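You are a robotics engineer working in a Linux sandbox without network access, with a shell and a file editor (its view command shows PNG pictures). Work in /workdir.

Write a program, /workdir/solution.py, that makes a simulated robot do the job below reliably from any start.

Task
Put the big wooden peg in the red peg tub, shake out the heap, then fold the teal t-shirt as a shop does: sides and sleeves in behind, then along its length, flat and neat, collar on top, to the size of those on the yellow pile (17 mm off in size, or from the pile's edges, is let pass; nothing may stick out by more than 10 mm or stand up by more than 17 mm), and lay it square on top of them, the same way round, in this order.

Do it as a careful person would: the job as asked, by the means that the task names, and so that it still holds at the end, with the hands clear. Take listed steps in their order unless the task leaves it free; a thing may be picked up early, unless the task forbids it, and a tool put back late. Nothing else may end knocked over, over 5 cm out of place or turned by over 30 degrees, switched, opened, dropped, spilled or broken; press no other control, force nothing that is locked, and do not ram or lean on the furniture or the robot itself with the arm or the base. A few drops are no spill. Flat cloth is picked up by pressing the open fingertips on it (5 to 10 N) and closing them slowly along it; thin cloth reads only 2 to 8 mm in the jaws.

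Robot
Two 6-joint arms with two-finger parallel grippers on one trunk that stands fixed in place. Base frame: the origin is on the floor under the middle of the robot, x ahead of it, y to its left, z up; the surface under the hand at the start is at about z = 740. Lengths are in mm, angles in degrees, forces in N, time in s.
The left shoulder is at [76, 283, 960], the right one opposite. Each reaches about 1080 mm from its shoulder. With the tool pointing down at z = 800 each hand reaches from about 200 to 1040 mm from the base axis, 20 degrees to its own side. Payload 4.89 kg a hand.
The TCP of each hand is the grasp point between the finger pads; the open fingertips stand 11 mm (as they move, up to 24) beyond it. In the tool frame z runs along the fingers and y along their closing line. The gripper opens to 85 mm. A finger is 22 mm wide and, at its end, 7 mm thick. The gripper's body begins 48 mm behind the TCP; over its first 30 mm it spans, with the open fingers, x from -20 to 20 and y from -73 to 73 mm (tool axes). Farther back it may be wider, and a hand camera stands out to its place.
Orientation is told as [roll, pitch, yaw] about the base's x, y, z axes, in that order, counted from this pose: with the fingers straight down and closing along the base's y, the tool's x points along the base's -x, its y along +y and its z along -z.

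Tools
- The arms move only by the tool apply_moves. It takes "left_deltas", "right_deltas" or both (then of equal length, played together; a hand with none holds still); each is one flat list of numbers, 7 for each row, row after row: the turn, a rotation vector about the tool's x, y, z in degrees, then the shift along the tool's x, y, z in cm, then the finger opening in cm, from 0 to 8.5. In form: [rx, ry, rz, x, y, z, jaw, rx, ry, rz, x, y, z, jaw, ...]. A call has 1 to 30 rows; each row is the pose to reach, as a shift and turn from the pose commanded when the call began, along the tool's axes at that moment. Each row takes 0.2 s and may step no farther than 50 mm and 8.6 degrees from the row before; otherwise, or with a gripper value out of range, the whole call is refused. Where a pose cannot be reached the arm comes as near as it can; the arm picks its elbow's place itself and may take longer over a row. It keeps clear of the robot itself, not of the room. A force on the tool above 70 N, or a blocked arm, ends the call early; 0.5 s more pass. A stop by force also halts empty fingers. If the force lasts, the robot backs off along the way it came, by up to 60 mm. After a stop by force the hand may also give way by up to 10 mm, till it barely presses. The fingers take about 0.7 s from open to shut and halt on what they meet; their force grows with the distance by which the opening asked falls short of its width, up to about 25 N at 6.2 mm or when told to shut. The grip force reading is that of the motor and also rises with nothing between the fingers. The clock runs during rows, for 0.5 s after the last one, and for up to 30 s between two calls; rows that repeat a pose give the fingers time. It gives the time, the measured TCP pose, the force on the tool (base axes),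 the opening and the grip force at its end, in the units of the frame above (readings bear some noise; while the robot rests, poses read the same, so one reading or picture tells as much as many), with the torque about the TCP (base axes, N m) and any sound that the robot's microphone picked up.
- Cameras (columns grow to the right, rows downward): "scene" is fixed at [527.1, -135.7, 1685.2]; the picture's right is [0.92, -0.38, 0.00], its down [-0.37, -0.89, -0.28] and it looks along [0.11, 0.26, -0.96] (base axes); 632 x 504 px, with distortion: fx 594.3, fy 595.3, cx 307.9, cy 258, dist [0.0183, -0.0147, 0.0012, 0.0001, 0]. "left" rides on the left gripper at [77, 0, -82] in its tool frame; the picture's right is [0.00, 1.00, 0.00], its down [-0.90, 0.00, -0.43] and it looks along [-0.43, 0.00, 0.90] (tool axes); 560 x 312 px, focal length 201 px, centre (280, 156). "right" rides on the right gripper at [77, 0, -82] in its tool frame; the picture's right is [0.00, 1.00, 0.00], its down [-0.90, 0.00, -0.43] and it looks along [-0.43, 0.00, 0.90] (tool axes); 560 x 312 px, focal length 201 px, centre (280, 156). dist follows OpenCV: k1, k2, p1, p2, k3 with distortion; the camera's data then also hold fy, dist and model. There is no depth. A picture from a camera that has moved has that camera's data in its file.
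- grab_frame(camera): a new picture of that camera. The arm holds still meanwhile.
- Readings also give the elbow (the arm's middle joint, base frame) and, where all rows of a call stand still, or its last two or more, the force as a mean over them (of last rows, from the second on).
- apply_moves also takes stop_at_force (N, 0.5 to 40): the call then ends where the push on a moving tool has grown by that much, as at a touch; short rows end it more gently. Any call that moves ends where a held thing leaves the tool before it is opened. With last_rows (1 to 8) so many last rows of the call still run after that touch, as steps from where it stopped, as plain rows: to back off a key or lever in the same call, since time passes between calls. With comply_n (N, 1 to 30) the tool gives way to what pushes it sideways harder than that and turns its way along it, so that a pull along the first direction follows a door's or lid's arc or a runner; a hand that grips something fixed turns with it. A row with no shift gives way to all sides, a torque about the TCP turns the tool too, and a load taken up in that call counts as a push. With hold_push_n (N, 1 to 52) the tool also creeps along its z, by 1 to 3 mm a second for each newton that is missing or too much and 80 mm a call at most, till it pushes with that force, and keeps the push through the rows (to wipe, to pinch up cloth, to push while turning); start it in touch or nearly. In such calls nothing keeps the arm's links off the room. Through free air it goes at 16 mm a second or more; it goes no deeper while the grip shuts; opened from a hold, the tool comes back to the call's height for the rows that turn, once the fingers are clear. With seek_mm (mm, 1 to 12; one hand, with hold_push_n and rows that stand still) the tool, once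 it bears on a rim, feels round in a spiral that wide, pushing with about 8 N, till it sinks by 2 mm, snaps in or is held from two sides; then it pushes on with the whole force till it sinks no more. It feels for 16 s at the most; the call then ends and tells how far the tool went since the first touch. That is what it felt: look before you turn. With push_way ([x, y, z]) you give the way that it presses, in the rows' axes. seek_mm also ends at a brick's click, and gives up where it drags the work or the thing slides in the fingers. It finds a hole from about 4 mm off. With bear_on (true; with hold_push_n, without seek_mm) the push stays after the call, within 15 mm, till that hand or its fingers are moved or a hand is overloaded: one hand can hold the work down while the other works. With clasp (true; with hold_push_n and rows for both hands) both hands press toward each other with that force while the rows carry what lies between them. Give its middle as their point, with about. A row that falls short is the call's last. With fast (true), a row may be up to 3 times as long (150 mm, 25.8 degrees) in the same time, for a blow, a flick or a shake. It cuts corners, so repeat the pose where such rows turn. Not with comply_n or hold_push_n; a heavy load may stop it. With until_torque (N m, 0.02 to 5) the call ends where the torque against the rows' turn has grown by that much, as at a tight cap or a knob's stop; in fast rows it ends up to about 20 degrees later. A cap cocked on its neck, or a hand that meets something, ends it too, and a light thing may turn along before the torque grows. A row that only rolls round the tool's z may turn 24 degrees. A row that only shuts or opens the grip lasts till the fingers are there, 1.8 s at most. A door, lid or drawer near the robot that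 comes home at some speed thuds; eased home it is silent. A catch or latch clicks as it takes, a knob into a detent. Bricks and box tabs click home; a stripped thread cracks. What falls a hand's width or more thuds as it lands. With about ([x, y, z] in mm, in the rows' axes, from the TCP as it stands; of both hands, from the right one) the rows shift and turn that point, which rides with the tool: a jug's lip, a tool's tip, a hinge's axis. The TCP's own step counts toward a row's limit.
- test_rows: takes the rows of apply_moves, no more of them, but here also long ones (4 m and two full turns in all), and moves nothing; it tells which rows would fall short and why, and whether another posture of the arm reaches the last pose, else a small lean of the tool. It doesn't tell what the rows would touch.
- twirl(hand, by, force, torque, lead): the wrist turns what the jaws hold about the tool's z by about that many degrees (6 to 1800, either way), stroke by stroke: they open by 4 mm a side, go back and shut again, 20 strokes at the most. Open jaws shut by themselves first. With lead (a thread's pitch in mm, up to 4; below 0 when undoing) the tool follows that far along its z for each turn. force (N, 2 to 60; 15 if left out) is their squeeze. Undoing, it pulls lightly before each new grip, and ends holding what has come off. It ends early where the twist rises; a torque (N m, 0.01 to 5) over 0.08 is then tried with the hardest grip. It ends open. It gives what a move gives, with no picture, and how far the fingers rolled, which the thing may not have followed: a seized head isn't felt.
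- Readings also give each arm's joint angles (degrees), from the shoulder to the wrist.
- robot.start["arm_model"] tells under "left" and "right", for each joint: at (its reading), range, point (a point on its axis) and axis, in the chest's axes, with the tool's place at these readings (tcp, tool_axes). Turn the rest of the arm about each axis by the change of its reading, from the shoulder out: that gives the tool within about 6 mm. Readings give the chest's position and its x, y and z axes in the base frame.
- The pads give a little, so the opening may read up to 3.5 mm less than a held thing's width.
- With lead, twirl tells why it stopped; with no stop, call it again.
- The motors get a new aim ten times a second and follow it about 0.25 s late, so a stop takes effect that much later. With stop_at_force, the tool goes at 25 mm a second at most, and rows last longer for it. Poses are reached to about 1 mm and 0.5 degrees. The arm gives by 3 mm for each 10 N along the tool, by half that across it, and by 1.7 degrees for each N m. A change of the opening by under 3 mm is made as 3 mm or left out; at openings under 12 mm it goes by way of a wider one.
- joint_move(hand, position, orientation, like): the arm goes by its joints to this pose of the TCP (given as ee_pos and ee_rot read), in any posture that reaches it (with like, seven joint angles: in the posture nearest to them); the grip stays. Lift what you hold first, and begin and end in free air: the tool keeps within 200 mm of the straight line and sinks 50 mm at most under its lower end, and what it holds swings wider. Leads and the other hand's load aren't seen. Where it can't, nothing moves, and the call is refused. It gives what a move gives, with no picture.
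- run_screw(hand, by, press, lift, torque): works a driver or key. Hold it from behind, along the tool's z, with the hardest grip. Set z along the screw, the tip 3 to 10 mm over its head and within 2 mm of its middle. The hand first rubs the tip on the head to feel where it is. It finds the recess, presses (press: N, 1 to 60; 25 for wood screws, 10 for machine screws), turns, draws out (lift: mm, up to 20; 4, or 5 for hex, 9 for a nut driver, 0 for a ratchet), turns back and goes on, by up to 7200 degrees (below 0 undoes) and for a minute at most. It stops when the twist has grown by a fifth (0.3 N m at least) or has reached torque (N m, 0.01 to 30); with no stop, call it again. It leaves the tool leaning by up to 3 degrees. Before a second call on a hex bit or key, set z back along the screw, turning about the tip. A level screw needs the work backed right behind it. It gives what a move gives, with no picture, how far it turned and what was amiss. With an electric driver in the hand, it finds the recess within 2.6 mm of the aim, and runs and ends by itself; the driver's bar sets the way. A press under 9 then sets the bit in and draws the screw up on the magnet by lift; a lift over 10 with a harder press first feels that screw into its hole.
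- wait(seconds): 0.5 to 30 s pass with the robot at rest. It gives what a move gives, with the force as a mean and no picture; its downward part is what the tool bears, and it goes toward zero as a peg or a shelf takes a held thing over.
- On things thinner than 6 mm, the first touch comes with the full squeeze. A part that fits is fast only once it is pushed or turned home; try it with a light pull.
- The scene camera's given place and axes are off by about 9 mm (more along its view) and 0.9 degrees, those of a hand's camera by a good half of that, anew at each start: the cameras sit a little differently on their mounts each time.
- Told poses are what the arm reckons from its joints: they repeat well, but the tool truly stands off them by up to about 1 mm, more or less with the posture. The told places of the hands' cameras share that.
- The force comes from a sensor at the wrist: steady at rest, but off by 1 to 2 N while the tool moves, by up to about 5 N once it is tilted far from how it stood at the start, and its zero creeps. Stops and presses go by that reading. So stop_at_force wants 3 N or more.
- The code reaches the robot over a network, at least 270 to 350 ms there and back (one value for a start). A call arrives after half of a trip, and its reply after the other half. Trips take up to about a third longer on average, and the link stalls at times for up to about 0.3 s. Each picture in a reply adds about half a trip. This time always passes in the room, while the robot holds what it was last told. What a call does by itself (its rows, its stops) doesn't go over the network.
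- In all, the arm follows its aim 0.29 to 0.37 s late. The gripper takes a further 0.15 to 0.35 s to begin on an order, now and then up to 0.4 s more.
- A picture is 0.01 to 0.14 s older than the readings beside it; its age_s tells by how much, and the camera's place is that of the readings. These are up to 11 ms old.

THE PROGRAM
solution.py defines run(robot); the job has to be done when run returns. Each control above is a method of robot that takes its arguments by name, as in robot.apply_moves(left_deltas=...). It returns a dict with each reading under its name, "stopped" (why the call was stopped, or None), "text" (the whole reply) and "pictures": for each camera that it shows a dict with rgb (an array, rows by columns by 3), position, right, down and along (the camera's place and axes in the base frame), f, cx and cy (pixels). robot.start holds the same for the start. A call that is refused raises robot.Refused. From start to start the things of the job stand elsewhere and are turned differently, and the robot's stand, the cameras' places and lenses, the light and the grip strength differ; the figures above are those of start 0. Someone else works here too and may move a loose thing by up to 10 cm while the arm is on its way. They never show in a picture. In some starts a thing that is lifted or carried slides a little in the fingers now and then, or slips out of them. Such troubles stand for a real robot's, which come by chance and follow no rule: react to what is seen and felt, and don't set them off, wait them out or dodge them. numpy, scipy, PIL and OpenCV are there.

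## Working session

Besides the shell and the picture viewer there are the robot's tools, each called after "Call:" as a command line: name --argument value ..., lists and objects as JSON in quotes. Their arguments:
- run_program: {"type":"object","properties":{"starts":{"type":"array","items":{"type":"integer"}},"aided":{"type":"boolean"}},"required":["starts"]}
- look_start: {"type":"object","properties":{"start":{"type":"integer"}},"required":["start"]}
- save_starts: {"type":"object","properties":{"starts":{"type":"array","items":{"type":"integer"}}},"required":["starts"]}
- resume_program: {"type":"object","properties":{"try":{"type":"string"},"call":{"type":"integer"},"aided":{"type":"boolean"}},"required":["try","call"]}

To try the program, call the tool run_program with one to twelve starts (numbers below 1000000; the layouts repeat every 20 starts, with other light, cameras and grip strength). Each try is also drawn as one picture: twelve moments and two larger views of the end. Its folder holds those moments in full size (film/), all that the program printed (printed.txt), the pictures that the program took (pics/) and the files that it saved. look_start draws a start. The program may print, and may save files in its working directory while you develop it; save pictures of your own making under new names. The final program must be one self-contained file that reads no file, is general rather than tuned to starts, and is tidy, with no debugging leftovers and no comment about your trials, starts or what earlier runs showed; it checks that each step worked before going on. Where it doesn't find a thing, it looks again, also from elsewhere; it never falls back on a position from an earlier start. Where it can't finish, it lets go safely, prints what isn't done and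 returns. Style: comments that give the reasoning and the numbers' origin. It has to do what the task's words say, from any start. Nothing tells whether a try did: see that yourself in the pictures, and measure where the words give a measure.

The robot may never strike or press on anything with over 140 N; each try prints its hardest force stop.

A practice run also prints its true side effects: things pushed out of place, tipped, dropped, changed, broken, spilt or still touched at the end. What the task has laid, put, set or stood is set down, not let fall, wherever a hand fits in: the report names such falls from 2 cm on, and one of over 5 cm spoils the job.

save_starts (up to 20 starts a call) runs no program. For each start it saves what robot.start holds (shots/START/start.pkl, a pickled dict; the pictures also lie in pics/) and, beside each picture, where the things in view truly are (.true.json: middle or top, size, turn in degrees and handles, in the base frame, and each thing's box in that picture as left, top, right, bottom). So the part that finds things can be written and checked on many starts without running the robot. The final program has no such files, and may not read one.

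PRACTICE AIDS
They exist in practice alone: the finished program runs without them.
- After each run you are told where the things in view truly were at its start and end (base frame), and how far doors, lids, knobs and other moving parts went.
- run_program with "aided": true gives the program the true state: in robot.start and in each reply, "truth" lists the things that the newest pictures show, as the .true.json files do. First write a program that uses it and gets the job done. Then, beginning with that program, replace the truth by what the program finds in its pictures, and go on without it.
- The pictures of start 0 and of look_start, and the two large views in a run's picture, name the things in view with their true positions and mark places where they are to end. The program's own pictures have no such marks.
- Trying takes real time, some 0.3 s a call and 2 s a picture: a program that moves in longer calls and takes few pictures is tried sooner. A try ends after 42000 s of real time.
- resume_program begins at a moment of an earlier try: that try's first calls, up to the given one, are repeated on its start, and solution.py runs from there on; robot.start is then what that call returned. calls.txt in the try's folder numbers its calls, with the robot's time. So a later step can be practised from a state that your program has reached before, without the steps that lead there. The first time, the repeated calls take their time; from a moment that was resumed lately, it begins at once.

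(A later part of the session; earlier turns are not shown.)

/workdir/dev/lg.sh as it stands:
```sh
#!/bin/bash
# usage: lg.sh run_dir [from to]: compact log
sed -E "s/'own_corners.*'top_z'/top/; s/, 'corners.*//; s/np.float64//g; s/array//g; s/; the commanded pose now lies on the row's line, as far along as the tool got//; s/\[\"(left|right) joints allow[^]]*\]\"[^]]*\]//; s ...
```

Call:
run_program --starts '[200,212,207,213,202,214,203,209,204,216,205,217]' --aided true

```text
start 200: the program ran to its end; ended at 290 s after 132 calls; force stops 0; side effects: none; picture: runs/017_start200/film.png
truly, at the start (base frame, mm): big wooden peg middle [618.0, 34.0, 748.0], turned -111.0 degrees; tub top [664.0, 274.0, 744.0], turned -102.0 degrees; teal t-shirt middle [741.0, -142.0, 772.0], its own corners (two of the hem, then the upper outer ends) [[745.0, -221.0, 741.0], [736.0, -149.0, 741.0], [839.0, -93.0, 741.0], [664.0, -197.0, 741.0]], the middle of its top edge [763.0, -58.0, 745.0], 20% lying open; red peg tub middle [664.0, 274.0, 760.0], turned -102.0 degrees; folded yellow t-shirt middle [703.0, -410.0, 781.0], turned -80.0 degrees; folded yellow t-shirt middle [699.0, -417.0, 760.0], turned -83.0 degrees; airing board middle [703.0, -415.0, 745.0], turned -81.0 degrees
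truly, at the end (base frame, mm): big wooden peg middle [661.0, 273.0, 752.0], turned 167.0 degrees; tub top [664.0, 274.0, 744.0], turned -102.0 degrees; teal t-shirt middle [679.0, -404.0, 806.0], its own corners (two of the hem, then the upper outer ends) [[793.0, -354.0, 806.0], [786.0, -510.0, 805.0], [689.0, -393.0, 812.0], [684.0, -425.0, 806.0]], the middle of its top edge [758.0, -394.0, 799.0], 29% lying open; red peg tub middle [664.0, 274.0, 760.0], turned -102.0 degrees; folded yellow t-shirt middle [704.0, -410.0, 781.0], turned -80.0 degrees; folded yellow t-shirt middle [699.0, -417.0, 760.0], turned -83.0 degrees; airing board middle [703.0, -415.0, 745.0], turned -81.0 degrees
[101,99,95] [116,117,112] [111,109,109,106,106,103,98] [83,88,95,103,112,117,98] 834.0

start 212: the program ran to its end; ended at 201 s after 88 calls; force stops 0; side effects: none; picture: runs/017_start212/film.png
truly, at the start (base frame, mm): big wooden peg middle [492.0, 115.0, 748.0], turned -82.0 degrees; tub top [571.0, 312.0, 744.0], turned -91.0 degrees; teal t-shirt middle [591.0, -92.0, 772.0], its own corners (two of the hem, then the upper outer ends) [[595.0, -171.0, 741.0], [586.0, -99.0, 741.0], [689.0, -43.0, 741.0], [514.0, -147.0, 741.0]], the middle of its top edge [613.0, -8.0, 745.0], 20% lying open; red peg tub middle [571.0, 312.0, 760.0], turned -91.0 degrees; folded yellow t-shirt middle [575.0, -373.0, 781.0], turned -78.0 degrees; folded yellow t-shirt middle [571.0, -380.0, 760.0], turned -81.0 degrees; airing board middle [575.0, -378.0, 745.0], turned -79.0 degrees
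truly, at the end (base frame, mm): teal t-shirt middle [549.0, 25.0, 754.0], its own corners (two of the hem, then the upper outer ends) [[422.0, 54.0, 753.0], [621.0, 106.0, 778.0], [515.0, 49.0, 756.0], [516.0, -34.0, 759.0]], the middle of its top edge [416.0, -3.0, 742.0], 31% lying open; folded yellow t-shirt middle [575.0, -373.0, 781.0], turned -78.0 degrees; folded yellow t-shirt middle [571.0, -380.0, 760.0], turned -81.0 degrees; red peg tub middle [571.0, 313.0, 760.0], turned -91.0 degrees; airing board middle [575.0, -378.0, 745.0], turned -79.0 degrees
Not done: fold the shirt and lay it on the pile (the cloth slipped out of a hand).

start 207: the program ran to its end; ended at 295 s after 141 calls; force stops 0; side effects: none; picture: runs/017_start207/film.png
truly, at the start (base frame, mm): big wooden peg middle [577.0, 138.0, 748.0], turned -91.0 degrees; tub top [721.0, 334.0, 744.0], turned -87.0 degrees; teal t-shirt middle [691.0, -92.0, 772.0], its own corners (two of the hem, then the upper outer ends) [[695.0, -171.0, 741.0], [686.0, -99.0, 741.0], [789.0, -43.0, 741.0], [614.0, -147.0, 741.0]], the middle of its top edge [713.0, -8.0, 745.0], 20% lying open; red peg tub middle [721.0, 334.0, 760.0], turned -87.0 degrees; folded yellow t-shirt middle [673.0, -409.0, 781.0], turned -92.0 degrees; folded yellow t-shirt middle [668.0, -414.0, 760.0], turned -94.0 degrees; airing board middle [672.0, -414.0, 745.0], turned -93.0 degrees
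truly, at the end (base frame, mm): big wooden peg middle [719.0, 332.0, 752.0], turned -176.0 degrees; tub top [721.0, 334.0, 744.0], turned -87.0 degrees; teal t-shirt middle [653.0, -409.0, 807.0], its own corners (two of the hem, then the upper outer ends) [[756.0, -350.0, 796.0], [747.0, -449.0, 807.0], [666.0, -365.0, 796.0], [667.0, -449.0, 801.0]], the middle of its top edge [735.0, -438.0, 797.0], 29% lying open; folded yellow t-shirt middle [674.0, -409.0, 781.0], turned -92.0 degrees; folded yellow t-shirt middle [668.0, -414.0, 760.0], turned -94.0 degrees; airing board middle [672.0, -414.0, 745.0], turned -93.0 degrees; red peg tub middle [721.0, 334.0, 760.0], turned -87.0 degrees
[90,91,90] [108,108,109] [106,101,104,107,108,106,106] [105,102,104,103,101,98,88] 854.0

start 213: the program ran to its end; ended at 253 s after 118 calls; force stops 0; side effects: none; picture: runs/017_start213/film.png
truly, at the start (base frame, mm): big wooden peg middle [465.0, 67.0, 748.0], turned -97.0 degrees; tub top [576.0, 265.0, 744.0], turned -59.0 degrees; teal t-shirt middle [609.0, -148.0, 772.0], its own corners (two of the hem, then the upper outer ends) [[605.0, -69.0, 741.0], [613.0, -141.0, 741.0], [511.0, -198.0, 741.0], [686.0, -93.0, 741.0]], the middle of its top edge [587.0, -232.0, 745.0], 20% lying open; folded yellow t-shirt middle [610.0, -442.0, 781.0], turned -109.0 degrees; red peg tub middle [576.0, 265.0, 760.0], turned -59.0 degrees; folded yellow t-shirt middle [603.0, -446.0, 760.0], turned -111.0 degrees; airing board middle [607.0, -446.0, 745.0], turned -110.0 degrees
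truly, at the end (base frame, mm): big wooden peg middle [575.0, 264.0, 752.0], turned -149.0 degrees; tub top [576.0, 265.0, 744.0], turned -59.0 degrees; teal t-shirt middle [594.0, -439.0, 805.0], its own corners (two of the hem, then the upper outer ends) [[721.0, -438.0, 806.0], [684.0, -510.0, 810.0], [602.0, -407.0, 796.0], [613.0, -424.0, 806.0]], the middle of its top edge [670.0, -473.0, 817.0], 29% lying open; folded yellow t-shirt middle [610.0, -442.0, 781.0], turned -109.0 degrees; red peg tub middle [576.0, 265.0, 760.0], turned -59.0 degrees; folded yellow t-shirt middle [603.0, -446.0, 760.0], turned -111.0 degrees; airing board middle [607.0, -446.0, 745.0], turned -110.0 degrees
[106,99,100] [111,112,107] [97,100,103,102,101,101,94] [104,106,107,104,105,101,95] 835.0

start 202: the program ran to its end; ended at 263 s after 119 calls; force stops 0; side effects: none; picture: runs/017_start202/film.png
truly, at the start (base frame, mm): big wooden peg middle [476.0, 229.0, 748.0], turned -119.0 degrees; tub top [551.0, 404.0, 744.0], turned -89.0 degrees; teal t-shirt middle [609.0, 2.0, 772.0], its own corners (two of the hem, then the upper outer ends) [[605.0, 81.0, 741.0], [613.0, 9.0, 741.0], [511.0, -48.0, 741.0], [686.0, 57.0, 741.0]], the middle of its top edge [587.0, -82.0, 745.0], 20% lying open; red peg tub middle [551.0, 404.0, 760.0], turned -89.0 degrees; folded yellow t-shirt middle [555.0, -330.0, 781.0], turned -77.0 degrees; folded yellow t-shirt middle [551.0, -337.0, 760.0], turned -79.0 degrees; airing board middle [555.0, -335.0, 745.0], turned -78.0 degrees
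truly, at the end (base frame, mm): big wooden peg middle [553.0, 403.0, 752.0], turned -179.0 degrees; tub top [551.0, 404.0, 744.0], turned -89.0 degrees; teal t-shirt middle [548.0, -337.0, 807.0], its own corners (two of the hem, then the upper outer ends) [[648.0, -289.0, 803.0], [624.0, -346.0, 819.0], [571.0, -352.0, 815.0], [564.0, -373.0, 800.0]], the middle of its top edge [637.0, -323.0, 808.0], 25% lying open; folded yellow t-shirt middle [555.0, -330.0, 781.0], turned -77.0 degrees; folded yellow t-shirt middle [551.0, -337.0, 760.0], turned -79.0 degrees; airing board middle [555.0, -335.0, 745.0], turned -78.0 degrees; red peg tub middle [551.0, 404.0, 760.0], turned -89.0 degrees
[104,102,89] [99,102,101] [94,89,87,87,84,85,84] [107,105,103,100,94,90,79] 842.0

start 214: the program ran to its end; ended at 260 s after 118 calls; force stops 0; side effects: none; picture: runs/017_start214/film.png
truly, at the start (base frame, mm): big wooden peg middle [518.0, 192.0, 748.0], turned -127.0 degrees; tub top [624.0, 407.0, 744.0], turned -82.0 degrees; teal t-shirt middle [659.0, 2.0, 772.0], its own corners (two of the hem, then the upper outer ends) [[655.0, 81.0, 741.0], [663.0, 9.0, 741.0], [561.0, -48.0, 741.0], [736.0, 57.0, 741.0]], the middle of its top edge [637.0, -82.0, 745.0], 20% lying open; folded yellow t-shirt middle [630.0, -255.0, 781.0], turned -98.0 degrees; folded yellow t-shirt middle [624.0, -261.0, 760.0], turned -101.0 degrees; airing board middle [628.0, -260.0, 745.0], turned -99.0 degrees; red peg tub middle [624.0, 407.0, 760.0], turned -82.0 degrees
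truly, at the end (base frame, mm): teal t-shirt middle [611.0, -259.0, 807.0], its own corners (two of the hem, then the upper outer ends) [[739.0, -222.0, 807.0], [707.0, -293.0, 812.0], [589.0, -317.0, 801.0], [581.0, -279.0, 800.0]], the middle of its top edge [689.0, -276.0, 823.0], 28% lying open; folded yellow t-shirt middle [631.0, -255.0, 781.0], turned -98.0 degrees; folded yellow t-shirt middle [624.0, -261.0, 760.0], turned -101.0 degrees; red peg tub middle [624.0, 407.0, 760.0], turned -82.0 degrees; airing board middle [628.0, -260.0, 745.0], turned -99.0 degrees
[106,99,100] [106,108,106] [92,94,100,96,94,95,95] [108,107,103,102,99,96,88] 840.0

start 203: the program ran to its end; ended at 257 s after 118 calls; force stops 0; side effects: none; picture: runs/017_start203/film.png
truly, at the start (base frame, mm): big wooden peg middle [420.0, 135.0, 748.0], turned -65.0 degrees; tub top [453.0, 322.0, 744.0], turned -95.0 degrees; teal t-shirt middle [541.0, -92.0, 772.0], its own corners (two of the hem, then the upper outer ends) [[545.0, -171.0, 741.0], [536.0, -99.0, 741.0], [639.0, -43.0, 741.0], [464.0, -147.0, 741.0]], the middle of its top edge [563.0, -8.0, 745.0], 20% lying open; red peg tub middle [453.0, 322.0, 760.0], turned -95.0 degrees; folded yellow t-shirt middle [557.0, -484.0, 781.0], turned -106.0 degrees
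truly, at the end (base frame, mm): big wooden peg middle [457.0, 322.0, 752.0], turned -5.0 degrees; tub top [453.0, 322.0, 744.0], turned -95.0 degrees; teal t-shirt middle [535.0, -477.0, 804.0], its own corners (two of the hem, then the upper outer ends) [[637.0, -477.0, 806.0], [635.0, -539.0, 808.0], [560.0, -436.0, 798.0], [531.0, -520.0, 809.0]], the middle of its top edge [617.0, -527.0, 801.0], 29% lying open; red peg tub middle [453.0, 322.0, 760.0], turned -95.0 degrees; folded yellow t-shirt middle [557.0, -484.0, 781.0], turned -106.0 degrees; folded yellow t-shirt middle [550.0, -488.0, 760.0], turned -109.0 degrees; airing board middle [554.0, -488.0, 745.0], turned -108.0 degrees
[100,99,97] [117,119,119] [100,97,97,98,97,95,90] [101,96,96,97,97,97,94] 831.0

start 209: the program ran to its end; ended at 258 s after 117 calls; force stops 0; side effects: none; picture: runs/017_start209/film.png
truly, at the start (base frame, mm): big wooden peg middle [511.0, 241.0, 748.0], turned -89.0 degrees; tub top [671.0, 413.0, 744.0], turned -77.0 degrees; teal t-shirt middle [641.0, 8.0, 772.0], its own corners (two of the hem, then the upper outer ends) [[645.0, -71.0, 741.0], [637.0, 1.0, 741.0], [739.0, 57.0, 741.0], [564.0, -47.0, 741.0]], the middle of its top edge [663.0, 92.0, 745.0], 20% lying open; folded yellow t-shirt middle [676.0, -263.0, 781.0], turned -92.0 degrees; red peg tub middle [671.0, 413.0, 760.0], turned -77.0 degrees; folded yellow t-shirt middle [670.0, -269.0, 760.0], turned -95.0 degrees; airing board middle [675.0, -268.0, 745.0], turned -93.0 degrees
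truly, at the end (base frame, mm): big wooden peg middle [669.0, 412.0, 752.0], turned -166.0 degrees; tub top [671.0, 413.0, 744.0], turned -77.0 degrees; teal t-shirt middle [652.0, -262.0, 805.0], its own corners (two of the hem, then the upper outer ends) [[765.0, -192.0, 801.0], [739.0, -314.0, 800.0], [663.0, -264.0, 814.0], [652.0, -303.0, 813.0]], the middle of its top edge [742.0, -265.0, 795.0], 30% lying open; folded yellow t-shirt middle [676.0, -263.0, 781.0], turned -92.0 degrees; folded yellow t-shirt middle [671.0, -269.0, 760.0], turned -95.0 degrees; red peg tub middle [671.0, 413.0, 760.0], turned -77.0 degrees; airing board middle [675.0, -268.0, 745.0], turned -93.0 degrees
[91,91,90] [121,121,120] [102,101,103,104,104,104,103] [106,103,100,104,106,106,96] 834.0

start 204: the program ran to its end; ended at 46 s after 26 calls; force stops 0; side effects: none; picture: runs/017_start204/film.png
truly, at the start (base frame, mm): big wooden peg middle [591.0, 243.0, 748.0], turned -85.0 degrees; tub top [667.0, 390.0, 744.0], turned -107.0 degrees; teal t-shirt middle [741.0, 8.0, 772.0], its own corners (two of the hem, then the upper outer ends) [[745.0, -71.0, 741.0], [737.0, 1.0, 741.0], [839.0, 57.0, 741.0], [664.0, -47.0, 741.0]], the middle of its top edge [763.0, 92.0, 745.0], 20% lying open; red peg tub middle [667.0, 390.0, 760.0], turned -107.0 degrees; folded yellow t-shirt middle [785.0, -275.0, 781.0], turned -65.0 degrees; folded yellow t-shirt middle [783.0, -282.0, 760.0], turned -68.0 degrees; airing board middle [786.0, -280.0, 745.0], turned -66.0 degrees
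truly, at the end (base frame, mm): big wooden peg middle [591.0, 243.0, 748.0], turned -85.0 degrees; tub top [667.0, 390.0, 744.0], turned -107.0 degrees; teal t-shirt middle [741.0, 8.0, 772.0], its own corners (two of the hem, then the upper outer ends) [[745.0, -71.0, 741.0], [737.0, 1.0, 741.0], [839.0, 57.0, 741.0], [664.0, -47.0, 741.0]], the middle of its top edge [763.0, 92.0, 745.0], 20% lying open; red peg tub middle [667.0, 390.0, 760.0], turned -107.0 degrees; folded yellow t-shirt middle [785.0, -275.0, 781.0], turned -65.0 degrees
Not done: put the peg in the tub; fold the shirt and lay it on the pile (the left hand cannot reach [ 952. -311.  876.]).

start 216: the program ran to its end; ended at 262 s after 117 calls; force stops 0; side effects: none; picture: runs/017_start216/film.png
truly, at the start (base frame, mm): big wooden peg middle [497.0, 289.0, 748.0], turned -69.0 degrees; tub top [646.0, 469.0, 744.0], turned -64.0 degrees; teal t-shirt middle [641.0, 58.0, 772.0], its own corners (two of the hem, then the upper outer ends) [[645.0, -21.0, 741.0], [637.0, 51.0, 741.0], [739.0, 107.0, 741.0], [564.0, 3.0, 741.0]], the middle of its top edge [663.0, 142.0, 745.0], 20% lying open; red peg tub middle [646.0, 469.0, 760.0], turned -64.0 degrees; folded yellow t-shirt middle [637.0, -271.0, 781.0], turned -71.0 degrees; folded yellow t-shirt middle [634.0, -278.0, 760.0], turned -74.0 degrees; airing board middle [637.0, -276.0, 745.0], turned -72.0 degrees
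truly, at the end (base frame, mm): big wooden peg middle [645.0, 467.0, 752.0], turned -154.0 degrees; tub top [646.0, 469.0, 744.0], turned -64.0 degrees; teal t-shirt middle [603.0, -296.0, 810.0], its own corners (two of the hem, then the upper outer ends) [[705.0, -223.0, 805.0], [706.0, -290.0, 800.0], [575.0, -292.0, 836.0], [583.0, -258.0, 806.0]], the middle of its top edge [646.0, -358.0, 829.0], 28% lying open; folded yellow t-shirt middle [637.0, -271.0, 781.0], turned -71.0 degrees; folded yellow t-shirt middle [634.0, -278.0, 760.0], turned -74.0 degrees; airing board middle [637.0, -276.0, 745.0], turned -72.0 degrees; red peg tub middle [646.0, 469.0, 760.0], turned -64.0 degrees
[94,91,90] [135,134,122] [88,90,91,95,96,96,81] [104,107,112,111,106,100,90] 859.0

start 205: the program ran to its end; ended at 270 s after 119 calls; force stops 0; side effects: none; picture: runs/017_start205/film.png
truly, at the start (base frame, mm): big wooden peg middle [634.0, 290.0, 748.0], turned -114.0 degrees; tub top [712.0, 475.0, 744.0], turned -101.0 degrees; teal t-shirt middle [759.0, 52.0, 772.0], its own corners (two of the hem, then the upper outer ends) [[755.0, 131.0, 741.0], [763.0, 59.0, 741.0], [661.0, 2.0, 741.0], [836.0, 107.0, 741.0]], the middle of its top edge [737.0, -32.0, 745.0], 20% lying open; red peg tub middle [712.0, 475.0, 760.0], turned -101.0 degrees; folded yellow t-shirt middle [725.0, -249.0, 781.0], turned -65.0 degrees; folded yellow t-shirt middle [722.0, -256.0, 760.0], turned -67.0 degrees; airing board middle [726.0, -254.0, 745.0], turned -66.0 degrees
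truly, at the end (base frame, mm): big wooden peg middle [709.0, 477.0, 752.0], turned 170.0 degrees; tub top [712.0, 475.0, 744.0], turned -101.0 degrees; teal t-shirt middle [706.0, -294.0, 807.0], its own corners (two of the hem, then the upper outer ends) [[784.0, -148.0, 809.0], [830.0, -253.0, 808.0], [694.0, -267.0, 816.0], [718.0, -307.0, 813.0]], the middle of its top edge [724.0, -359.0, 839.0], 33% lying open; folded yellow t-shirt middle [725.0, -249.0, 781.0], turned -65.0 degrees; folded yellow t-shirt middle [722.0, -256.0, 760.0], turned -67.0 degrees; airing board middle [726.0, -254.0, 745.0], turned -66.0 degrees; red peg tub middle [712.0, 475.0, 760.0], turned -101.0 degrees
[101,98,97] [120,153,141] [75,86,94,105,105,105,103] [110,127,127,116,113,112,105] 846.0

start 217: the program ran to its end; ended at 258 s after 118 calls; force stops 0; side effects: none; picture: runs/017_start217/film.png
truly, at the start (base frame, mm): big wooden peg middle [502.0, 260.0, 748.0], turned 26.0 degrees; tub top [650.0, 463.0, 744.0], turned -118.0 degrees; teal t-shirt middle [641.0, 58.0, 772.0], its own corners (two of the hem, then the upper outer ends) [[645.0, -21.0, 741.0], [637.0, 51.0, 741.0], [739.0, 107.0, 741.0], [564.0, 3.0, 741.0]], the middle of its top edge [663.0, 142.0, 745.0], 20% lying open; folded yellow t-shirt middle [673.0, -226.0, 781.0], turned -82.0 degrees; folded yellow t-shirt middle [669.0, -232.0, 760.0], turned -85.0 degrees; airing board middle [673.0, -231.0, 745.0], turned -84.0 degrees; red peg tub middle [650.0, 463.0, 760.0], turned -118.0 degrees
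truly, at the end (base frame, mm): big wooden peg middle [652.0, 462.0, 752.0], turned -28.0 degrees; tub top [650.0, 463.0, 744.0], turned -118.0 degrees; teal t-shirt middle [663.0, -236.0, 806.0], its own corners (two of the hem, then the upper outer ends) [[767.0, -167.0, 807.0], [755.0, -246.0, 807.0], [644.0, -198.0, 796.0], [676.0, -261.0, 800.0]], the middle of its top edge [765.0, -231.0, 798.0], 27% lying open; folded yellow t-shirt middle [674.0, -225.0, 781.0], turned -82.0 degrees; folded yellow t-shirt middle [669.0, -232.0, 760.0], turned -85.0 degrees; red peg tub middle [650.0, 463.0, 760.0], turned -118.0 degrees; airing board middle [673.0, -231.0, 745.0], turned -84.0 degrees
[101,97,103] [107,106,102] [84,87,89,91,94,95,96] [111,110,112,112,113,104,96] 836.0
```

```bash
cd /workdir; python3 dev/maps.py 017 200,203,209,207,213,216,202,214,205,217,212 'across|check' 190 160 8; cp v/a.png v/b.png; python3 dev/maps.py 017 200,203,209,207,213,216,202,214,205,217,212 'sides' 170 250 8; for s in 200 203 209 207 213 216 202 214 205 217 212; do echo $s $(grep -h ^layout runs/017_start$s/log.txt | cut -c1-30); W=200 dev/lg.sh runs/017_start$s | grep -E "^profile" | tail -2 | cut -d' ' -f4- ; W=260 dev/lg.sh runs/017_start$s | sed -n '/== pile/,$p' | grep -E "pinched|carried" | grep -o "gap [0-9.]*" | tr '\n' ' '; echo; done
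```

```text
200 layout 0 PHI 45 RELEASE 0 ('ri
-42.7] 0.4 ends [439,435,437] [100,100,98,96,96,97,99,99,98,98,98,98,96] [96,97,97,97,96,96,96,97,97,95,94,99,100]
-41.7] 0.3 ends [217,221,224] [101,101,100,97,97,97] [98,99,99,99,98,96]
gap 4 gap 3.6 gap 4 gap 3.6 gap 4 gap 3.6 
203 layout 3 PHI 45 RELEASE 1 ('le
-1.5 ends [431,429,433] [98,99,99,98,97,98,99,99,100,100,100,98,98] [88,89,91,91,93,94,94,94,95,94,94,95,96]
-2 ends [221,222,221] [100,99,97,96,94,94] [96,97,98,97,98,99]
gap 3.5 gap 5.5 gap 3.1 gap 4.7 gap 3.1 gap 4.7 
209 layout 9 PHI 45 RELEASE 1 ('le
0.1 ends [430,428,428] [87,90,90,90,93,96,96,96,97,98,98,98,98] [115,113,110,107,107,107,105,105,106,106,104,103,100]
2 ends [225,226,224] [101,102,102,102,103,103,101] [105,104,103,101,101,100,97]
gap 4.8 gap 3.9 gap 3.9 gap 3.6 gap 3.9 gap 3.6 
207 layout 7 PHI 62 RELEASE 0 ('le
-2.4] 2.8 ends [435,424,428] [96,97,98,97,96,96,98,99,99,99,97,98,98] [88,89,91,91,90,90,90,90,90,92,93,92,91]
 1.6] 2.7 ends [221,224,222] [94,98,98,97,94,95] [95,96,98,97,97,97]
gap 6.5 gap 4.2 gap 4.9 gap 2.7 gap 4.9 gap 2.7 
213 layout 13 PHI 62 RELEASE 0 ('l
-2.4 ends [436,430,430] [81,84,84,85,87,88,89,90,92,94,94,95,95] [102,104,103,103,103,103,103,104,103,103,103,102,102]
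-1.2 ends [211,216,215] [98,98,99,98,96,95] [95,96,96,96,96,97]
gap 4.8 gap 4.8 gap 4.1 gap 4.3 gap 4.1 gap 4.3 
216 layout 16 PHI 62 RELEASE 1 ('r
] -1.2 ends [426,429,437] [90,92,92,93,92,93,94,96,99,102,103,106,106] [88,89,90,90,90,91,93,93,93,93,92,92,88]
-0.1 ends [215,220,220] [97,99,99,97,94,92] [93,93,95,94,94,96]
gap 3.4 gap 4.2 gap 3 gap 3.4 gap 3 gap 3.4 
202 layout 2 PHI 80 RELEASE 0 ('ri
61.9] 2.2 ends [432,430,427] [81,83,83,83,82,83,86,88,89,89,88,87,85] [104,106,106,105,105,107,107,106,103,101,99,98,96]
47.9] 3.5 ends [216,218,218] [97,98,98,96,94,93] [93,95,96,96,99,99]
gap 4.8 gap 5.3 gap 4.1 gap 4.8 gap 4.1 gap 4.8 
214 layout 14 PHI 80 RELEASE 0 ('r
0.6 ends [435,433,435] [98,100,101,101,100,101,105,106,107,106,110,110,106] [82,86,86,88,89,90,92,94,95,97,98,98,98]
] 0.2 ends [214,219,215] [95,98,96,96,94,94] [94,94,94,95,95,98]
gap 6.5 gap 6.1 gap 4.8 gap 4.8 gap 4.4 gap 4.4 
205 layout 5 PHI 80 RELEASE 1 ('le
3.9 ends [446,432,428] [83,86,87,88,89,90,91,93,94,95,92,91,98] [100,106,106,106,107,107,109,110,110,110,110,110,110]
4 ends [213,213,211] [113,111,109,106,103,99] [97,100,100,99,99,99]
gap 3.4 gap 6.8 gap 3 gap 5.3 gap 3 gap 4.9 
217 layout 17 PHI 80 RELEASE 1 ('l
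] 3.4 ends [434,428,433] [99,99,99,100,98,98,98,97,97,97,99,101,101] [87,91,92,92,93,93,94,94,94,95,95,94,94]
3.1 ends [218,220,220] [98,99,99,98,96,94] [100,102,102,102,100,98]
gap 7.2 gap 5.2 gap 6.8 gap 4.8 gap 6.8 gap 4.3 
212 layout 12 PHI 45 RELEASE 0 ('r
-3.1] 1.5 ends [430,431,440] [179,231,244,236,217,161,159,159,157,158,157,155,153] [84,85,86,87,88,89,89,89,88,88,87,86,86]
 1.2] 1.5 ends [430,427,437] [95,96,96,96,95,96,100,102,102,103,104,104,105] [86,88,89,90,92,92,92,92,92,91,91,91,90]
```

View /workdir/v/b.png

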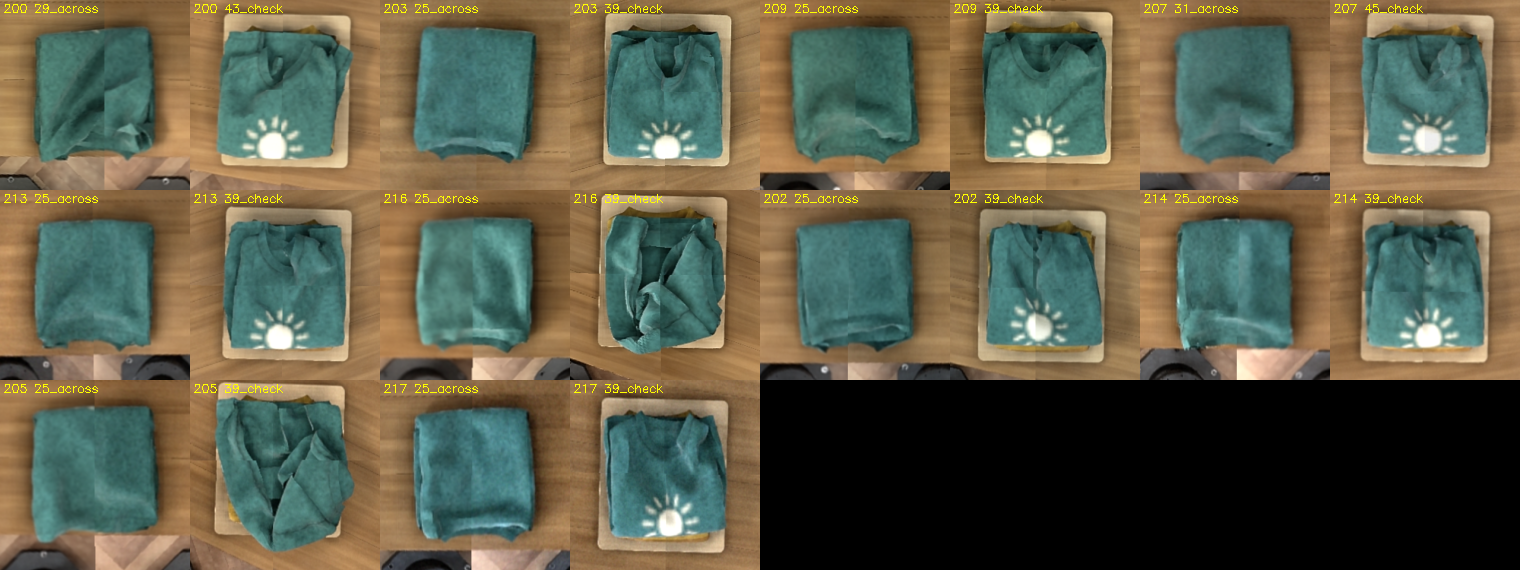

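View /workdir/v/a.png

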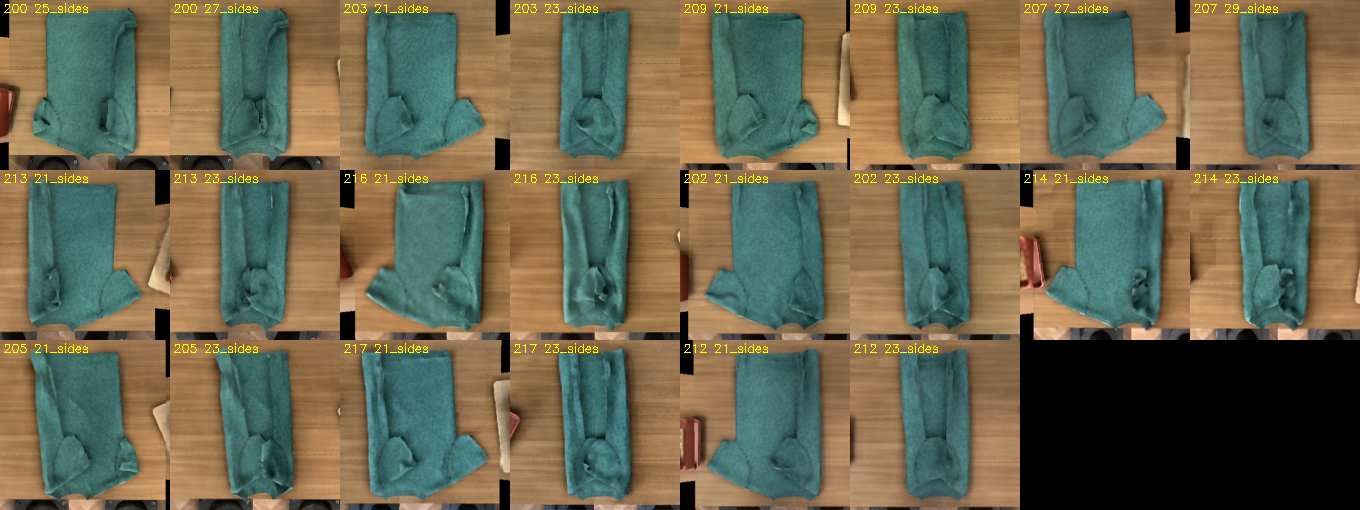

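```bash
cd /workdir; for s in 200 203 209 207 213 216 202 214 205 217; do echo -n "$s tbl $(grep ^survey runs/017_start$s/log.txt | cut -d' ' -f2 | cut -c1-5) "; W=260 dev/lg.sh runs/017_start$s | sed -n '/== pile/,$p' | grep -E "pinched" | sed 's/.*w[0-9]* |//'; done; W=220 dev/lg.sh runs/017_start212 | tail -6; W=220 dev/lg.sh runs/017_start204 | tail -5; python3 - <<'E'
import cv2,glob,numpy as np
rows=[]
for s in (203,217,216):
    r=[]
    for t in ('hang','laid'):
        for h in ('left','right'):
            im=cv2.imread(glob.glob(f'runs/017_start{s}/*_{t}_{h}.png')[0]); im=np.clip(im*(130/np.median(im[...,2])),0,255).astype(np.uint8)[20:,90:470]
            cv2.putText(im,f'{s} {t} {h}',(3,14),0,0.5,(0,255,255),1); r.append(im)
    rows.append(np.hstack(r))
cv2.imwrite('v/a.png',np.vstack(rows))
E
```

```text
200 tbl 739.7  l [574,35,744] y-135 l[2,-8] F[0.5,0.8,8.5] gap 4 | r [574,-115,745] y135 l[2,8] F[-2,-1.4,8.4] gap 3.6 clr 62
203 tbl 739.7  l [505,62,745] y-139 l[5,-5] F[-1.4,1.6,8] gap 3.5 | r [496,-84,746] y131 l[0,11] F[-2.5,-0.8,7.3] gap 5.5 clr 59
209 tbl 740.3  l [495,185,745] y-132 l[5,-5] F[-2,1.2,9] gap 4.8 | r [503,29,744] y138 l[5,5] F[-0.9,-1.3,6.6] gap 3.9 clr 60
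207 tbl 740.3  l [556,74,746] y-150 l[-2,-12] F[-0.9,2.3,7.7] gap 6.5 | r [561,-68,748] y154 l[-14,17] F[1,-0.5,9.8] gap 4.2 clr 59
213 tbl 740.4  l [452,35,746] y-154 l[-3,-12] F[-0.2,1.2,7.7] gap 4.8 | r [446,-109,746] y150 l[-9,16] F[-0.8,-2.4,8.2] gap 4.8 clr 58
216 tbl 739.5  l [502,189,746] y-154 l[-7,-13] F[-1.4,1.2,6.2] gap 3.4 | r [498,47,747] y150 l[-9,16] F[0.3,-1.1,7.4] gap 4.2 clr 59
202 tbl 740.2  l [460,123,748] y-169 l[22,-7] F[3,0.3,8.8] gap 4.8 | r [464,-17,747] y171 l[-22,14] F[-0.7,-2.3,9.5] gap 5.3 clr 59
214 tbl 739.6  l [489,180,747] y-171 l[21,-7] F[1.1,2.6,7] gap 6.5 | r [489,39,748] y169 l[-22,15] F[-0.2,-2.8,7.3] gap 6.1 clr 60
205 tbl 739.7  l [589,216,745] y-169 l[2,-10] F[0.1,1.3,6.7] gap 3.4 | r [594,53,745] y171 l[-2,11] F[0.6,-1.8,7.5] gap 6.8 clr 60
217 tbl 739.6  l [503,237,747] y-167 l[14,-8] F[0.1,1.1,5.4] gap 7.2 | r [511,87,747] y173 l[-18,13] F[-0.4,-2.5,8.1] gap 5.2 clr 59
look 23 area 79933.5 True {top: 779,'lies_open': 0.5
profile [408.5   1.2] 1.5 ends [430,427,437] [95,96,96,96,95,96,100,102,102,103,104,104,105] [86,88,89,90,92,92,92,92,92,91,91,91,90]
== across 180.5
    pinched t 186.8 w1863 | l [821,89,742] y-88 l[0,0] F[1.9,0.7,7] gap 3.9 | r [827,-51,743] y92 l[0,4] F[2.5,0.6,6.8] gap 1.6 clr 59
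    carried t 192.3 w2016 | l [434,74,764] y-88 l[40,-1] F[-0.1,-0.1,0.8] gap 3.7 | r [437,-66,764] y92 l[41,6] F[1.3,3.6,0.9] gap 0 clr 63
MISHAP the cloth slipped out of a hand
  not arrived: stopped in row 12 (right hand): touch  {'right': (([ 767.,-324., 760.]),([ 767.,-325., 791.]))}
  not arrived: stopped in row 12 (right hand): touch  {'right': (([ 797.,-230., 760.]),([ 797.,-231., 790.]))}
survey 755.4 Box(centre=([533.,  0.]),axis=([1.,0.]),width=0.0) Box(centre=([669. ,387.9]),axis=([-1. , 0.3]),length=143,width=104.5,top=770.0) Box(centre=([ 784.2,-275.3]),axis=([0.9,0.4]),length=217.6,width=183,top=(79
layout 4 PHI 62 RELEASE 1 ('right','left')
in tub 0 Box(centre=([667.7,389.9]),axis=([-1. , 0.3]),length=130.2,width=84.8,top=(795.4))
```

View /workdir/v/a.png

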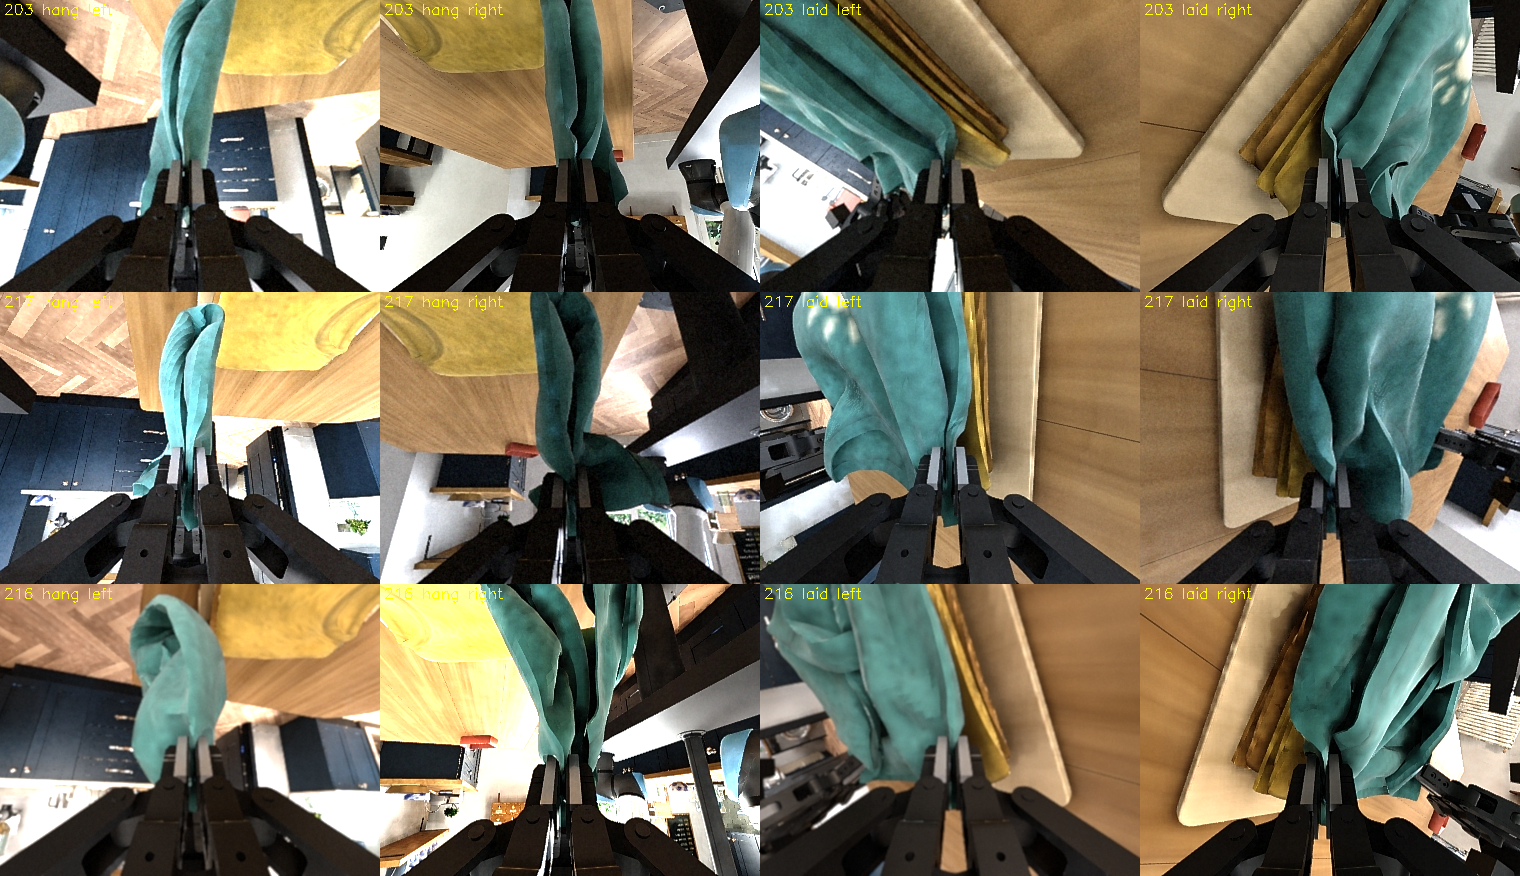

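```bash
cd /workdir; W=420 dev/lg.sh runs/017_start204 | head -7; grep -n -i "torque" runs/017_start203/calls.txt | head -3; sed -n 16,24p runs/017_start204/calls.txt | cut -c1-260; for s in 200 207; do W=200 dev/lg.sh runs/017_start$s | sed -n '/== spread/,/== sides/p' | grep -E "flat\?|^hem|MISHAP|taut"; done
```

```text
calibrated 1119 648 0.1 [-0.1  0.1 -0.3  1.5 -2.  -4.3  0.2  0.1  0.3 -2.1  4.1 -8. ]
  not arrived: stopped in row 6 (left hand): touch  {'left': (([583.,200.,700.]),([583.,200.,755.]))}
  not arrived: stopped in row 12 (right hand): touch  {'right': (([ 767.,-324., 760.]),([ 767.,-325., 791.]))}
  not arrived: stopped in row 12 (right hand): touch  {'right': (([ 797.,-230., 760.]),([ 797.,-231., 790.]))}
survey 755.4 Box(centre=([533.,  0.]),axis=([1.,0.]),width=0.0) Box(centre=([669. ,387.9]),axis=([-1. , 0.3]),length=143,width=104.5,top=770.0) Box(centre=([ 784.2,-275.3]),axis=([0.9,0.4]),length=217.6,width=183,top=(791.0)) Box(centre=([ 909.,-342.]),axis=([0.8,0.6]),length=90,width=18,top=756.0)
layout 4 PHI 62 RELEASE 1 ('right','left')
in tub 0 Box(centre=([667.7,389.9]),axis=([-1. , 0.3]),length=130.2,width=84.8,top=(795.4))
16 25.8 s apply_moves
17 28.9 s apply_moves
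18 30.5 s apply_moves
19 32.4 s apply_moves
20 35.7 s apply_moves
21 37.2 s apply_moves
22 39.0 s apply_moves
23 39.3 s grab_frame
24 42.5 s apply_moves
hem None print 0.0
taut at 499
hem Box(centre=([714.2,-52.8]),axis=([-0., 1.]),width=(302.4)) print 1489.5
taut at 315
flat? 404 [[176,175,174,172,168,164,158],[139,137,135,132,135,145,145]] [253. 185.] -8.7 -15.1
hem Box(centre=([ 963.6,-107.1]),axis=([-1. , 0.3]),width=(297.2)) print 0.0
taut at 315
flat? 445 [[163,164,164,163,165,165,164],[158,159,159,159,158,158,157]] [205. 207.] 0.4 0.6
hem None print 0.0
taut at 500
hem Box(centre=([ 671.4,-121.6]),axis=([-0., 1.]),width=(300.8)) print 1892.2
taut at 308
flat? 430 [[153,152,151,151,151,150,148],[160,160,160,160,160,159,158]] [206. 227.] 2.8 3.2
```

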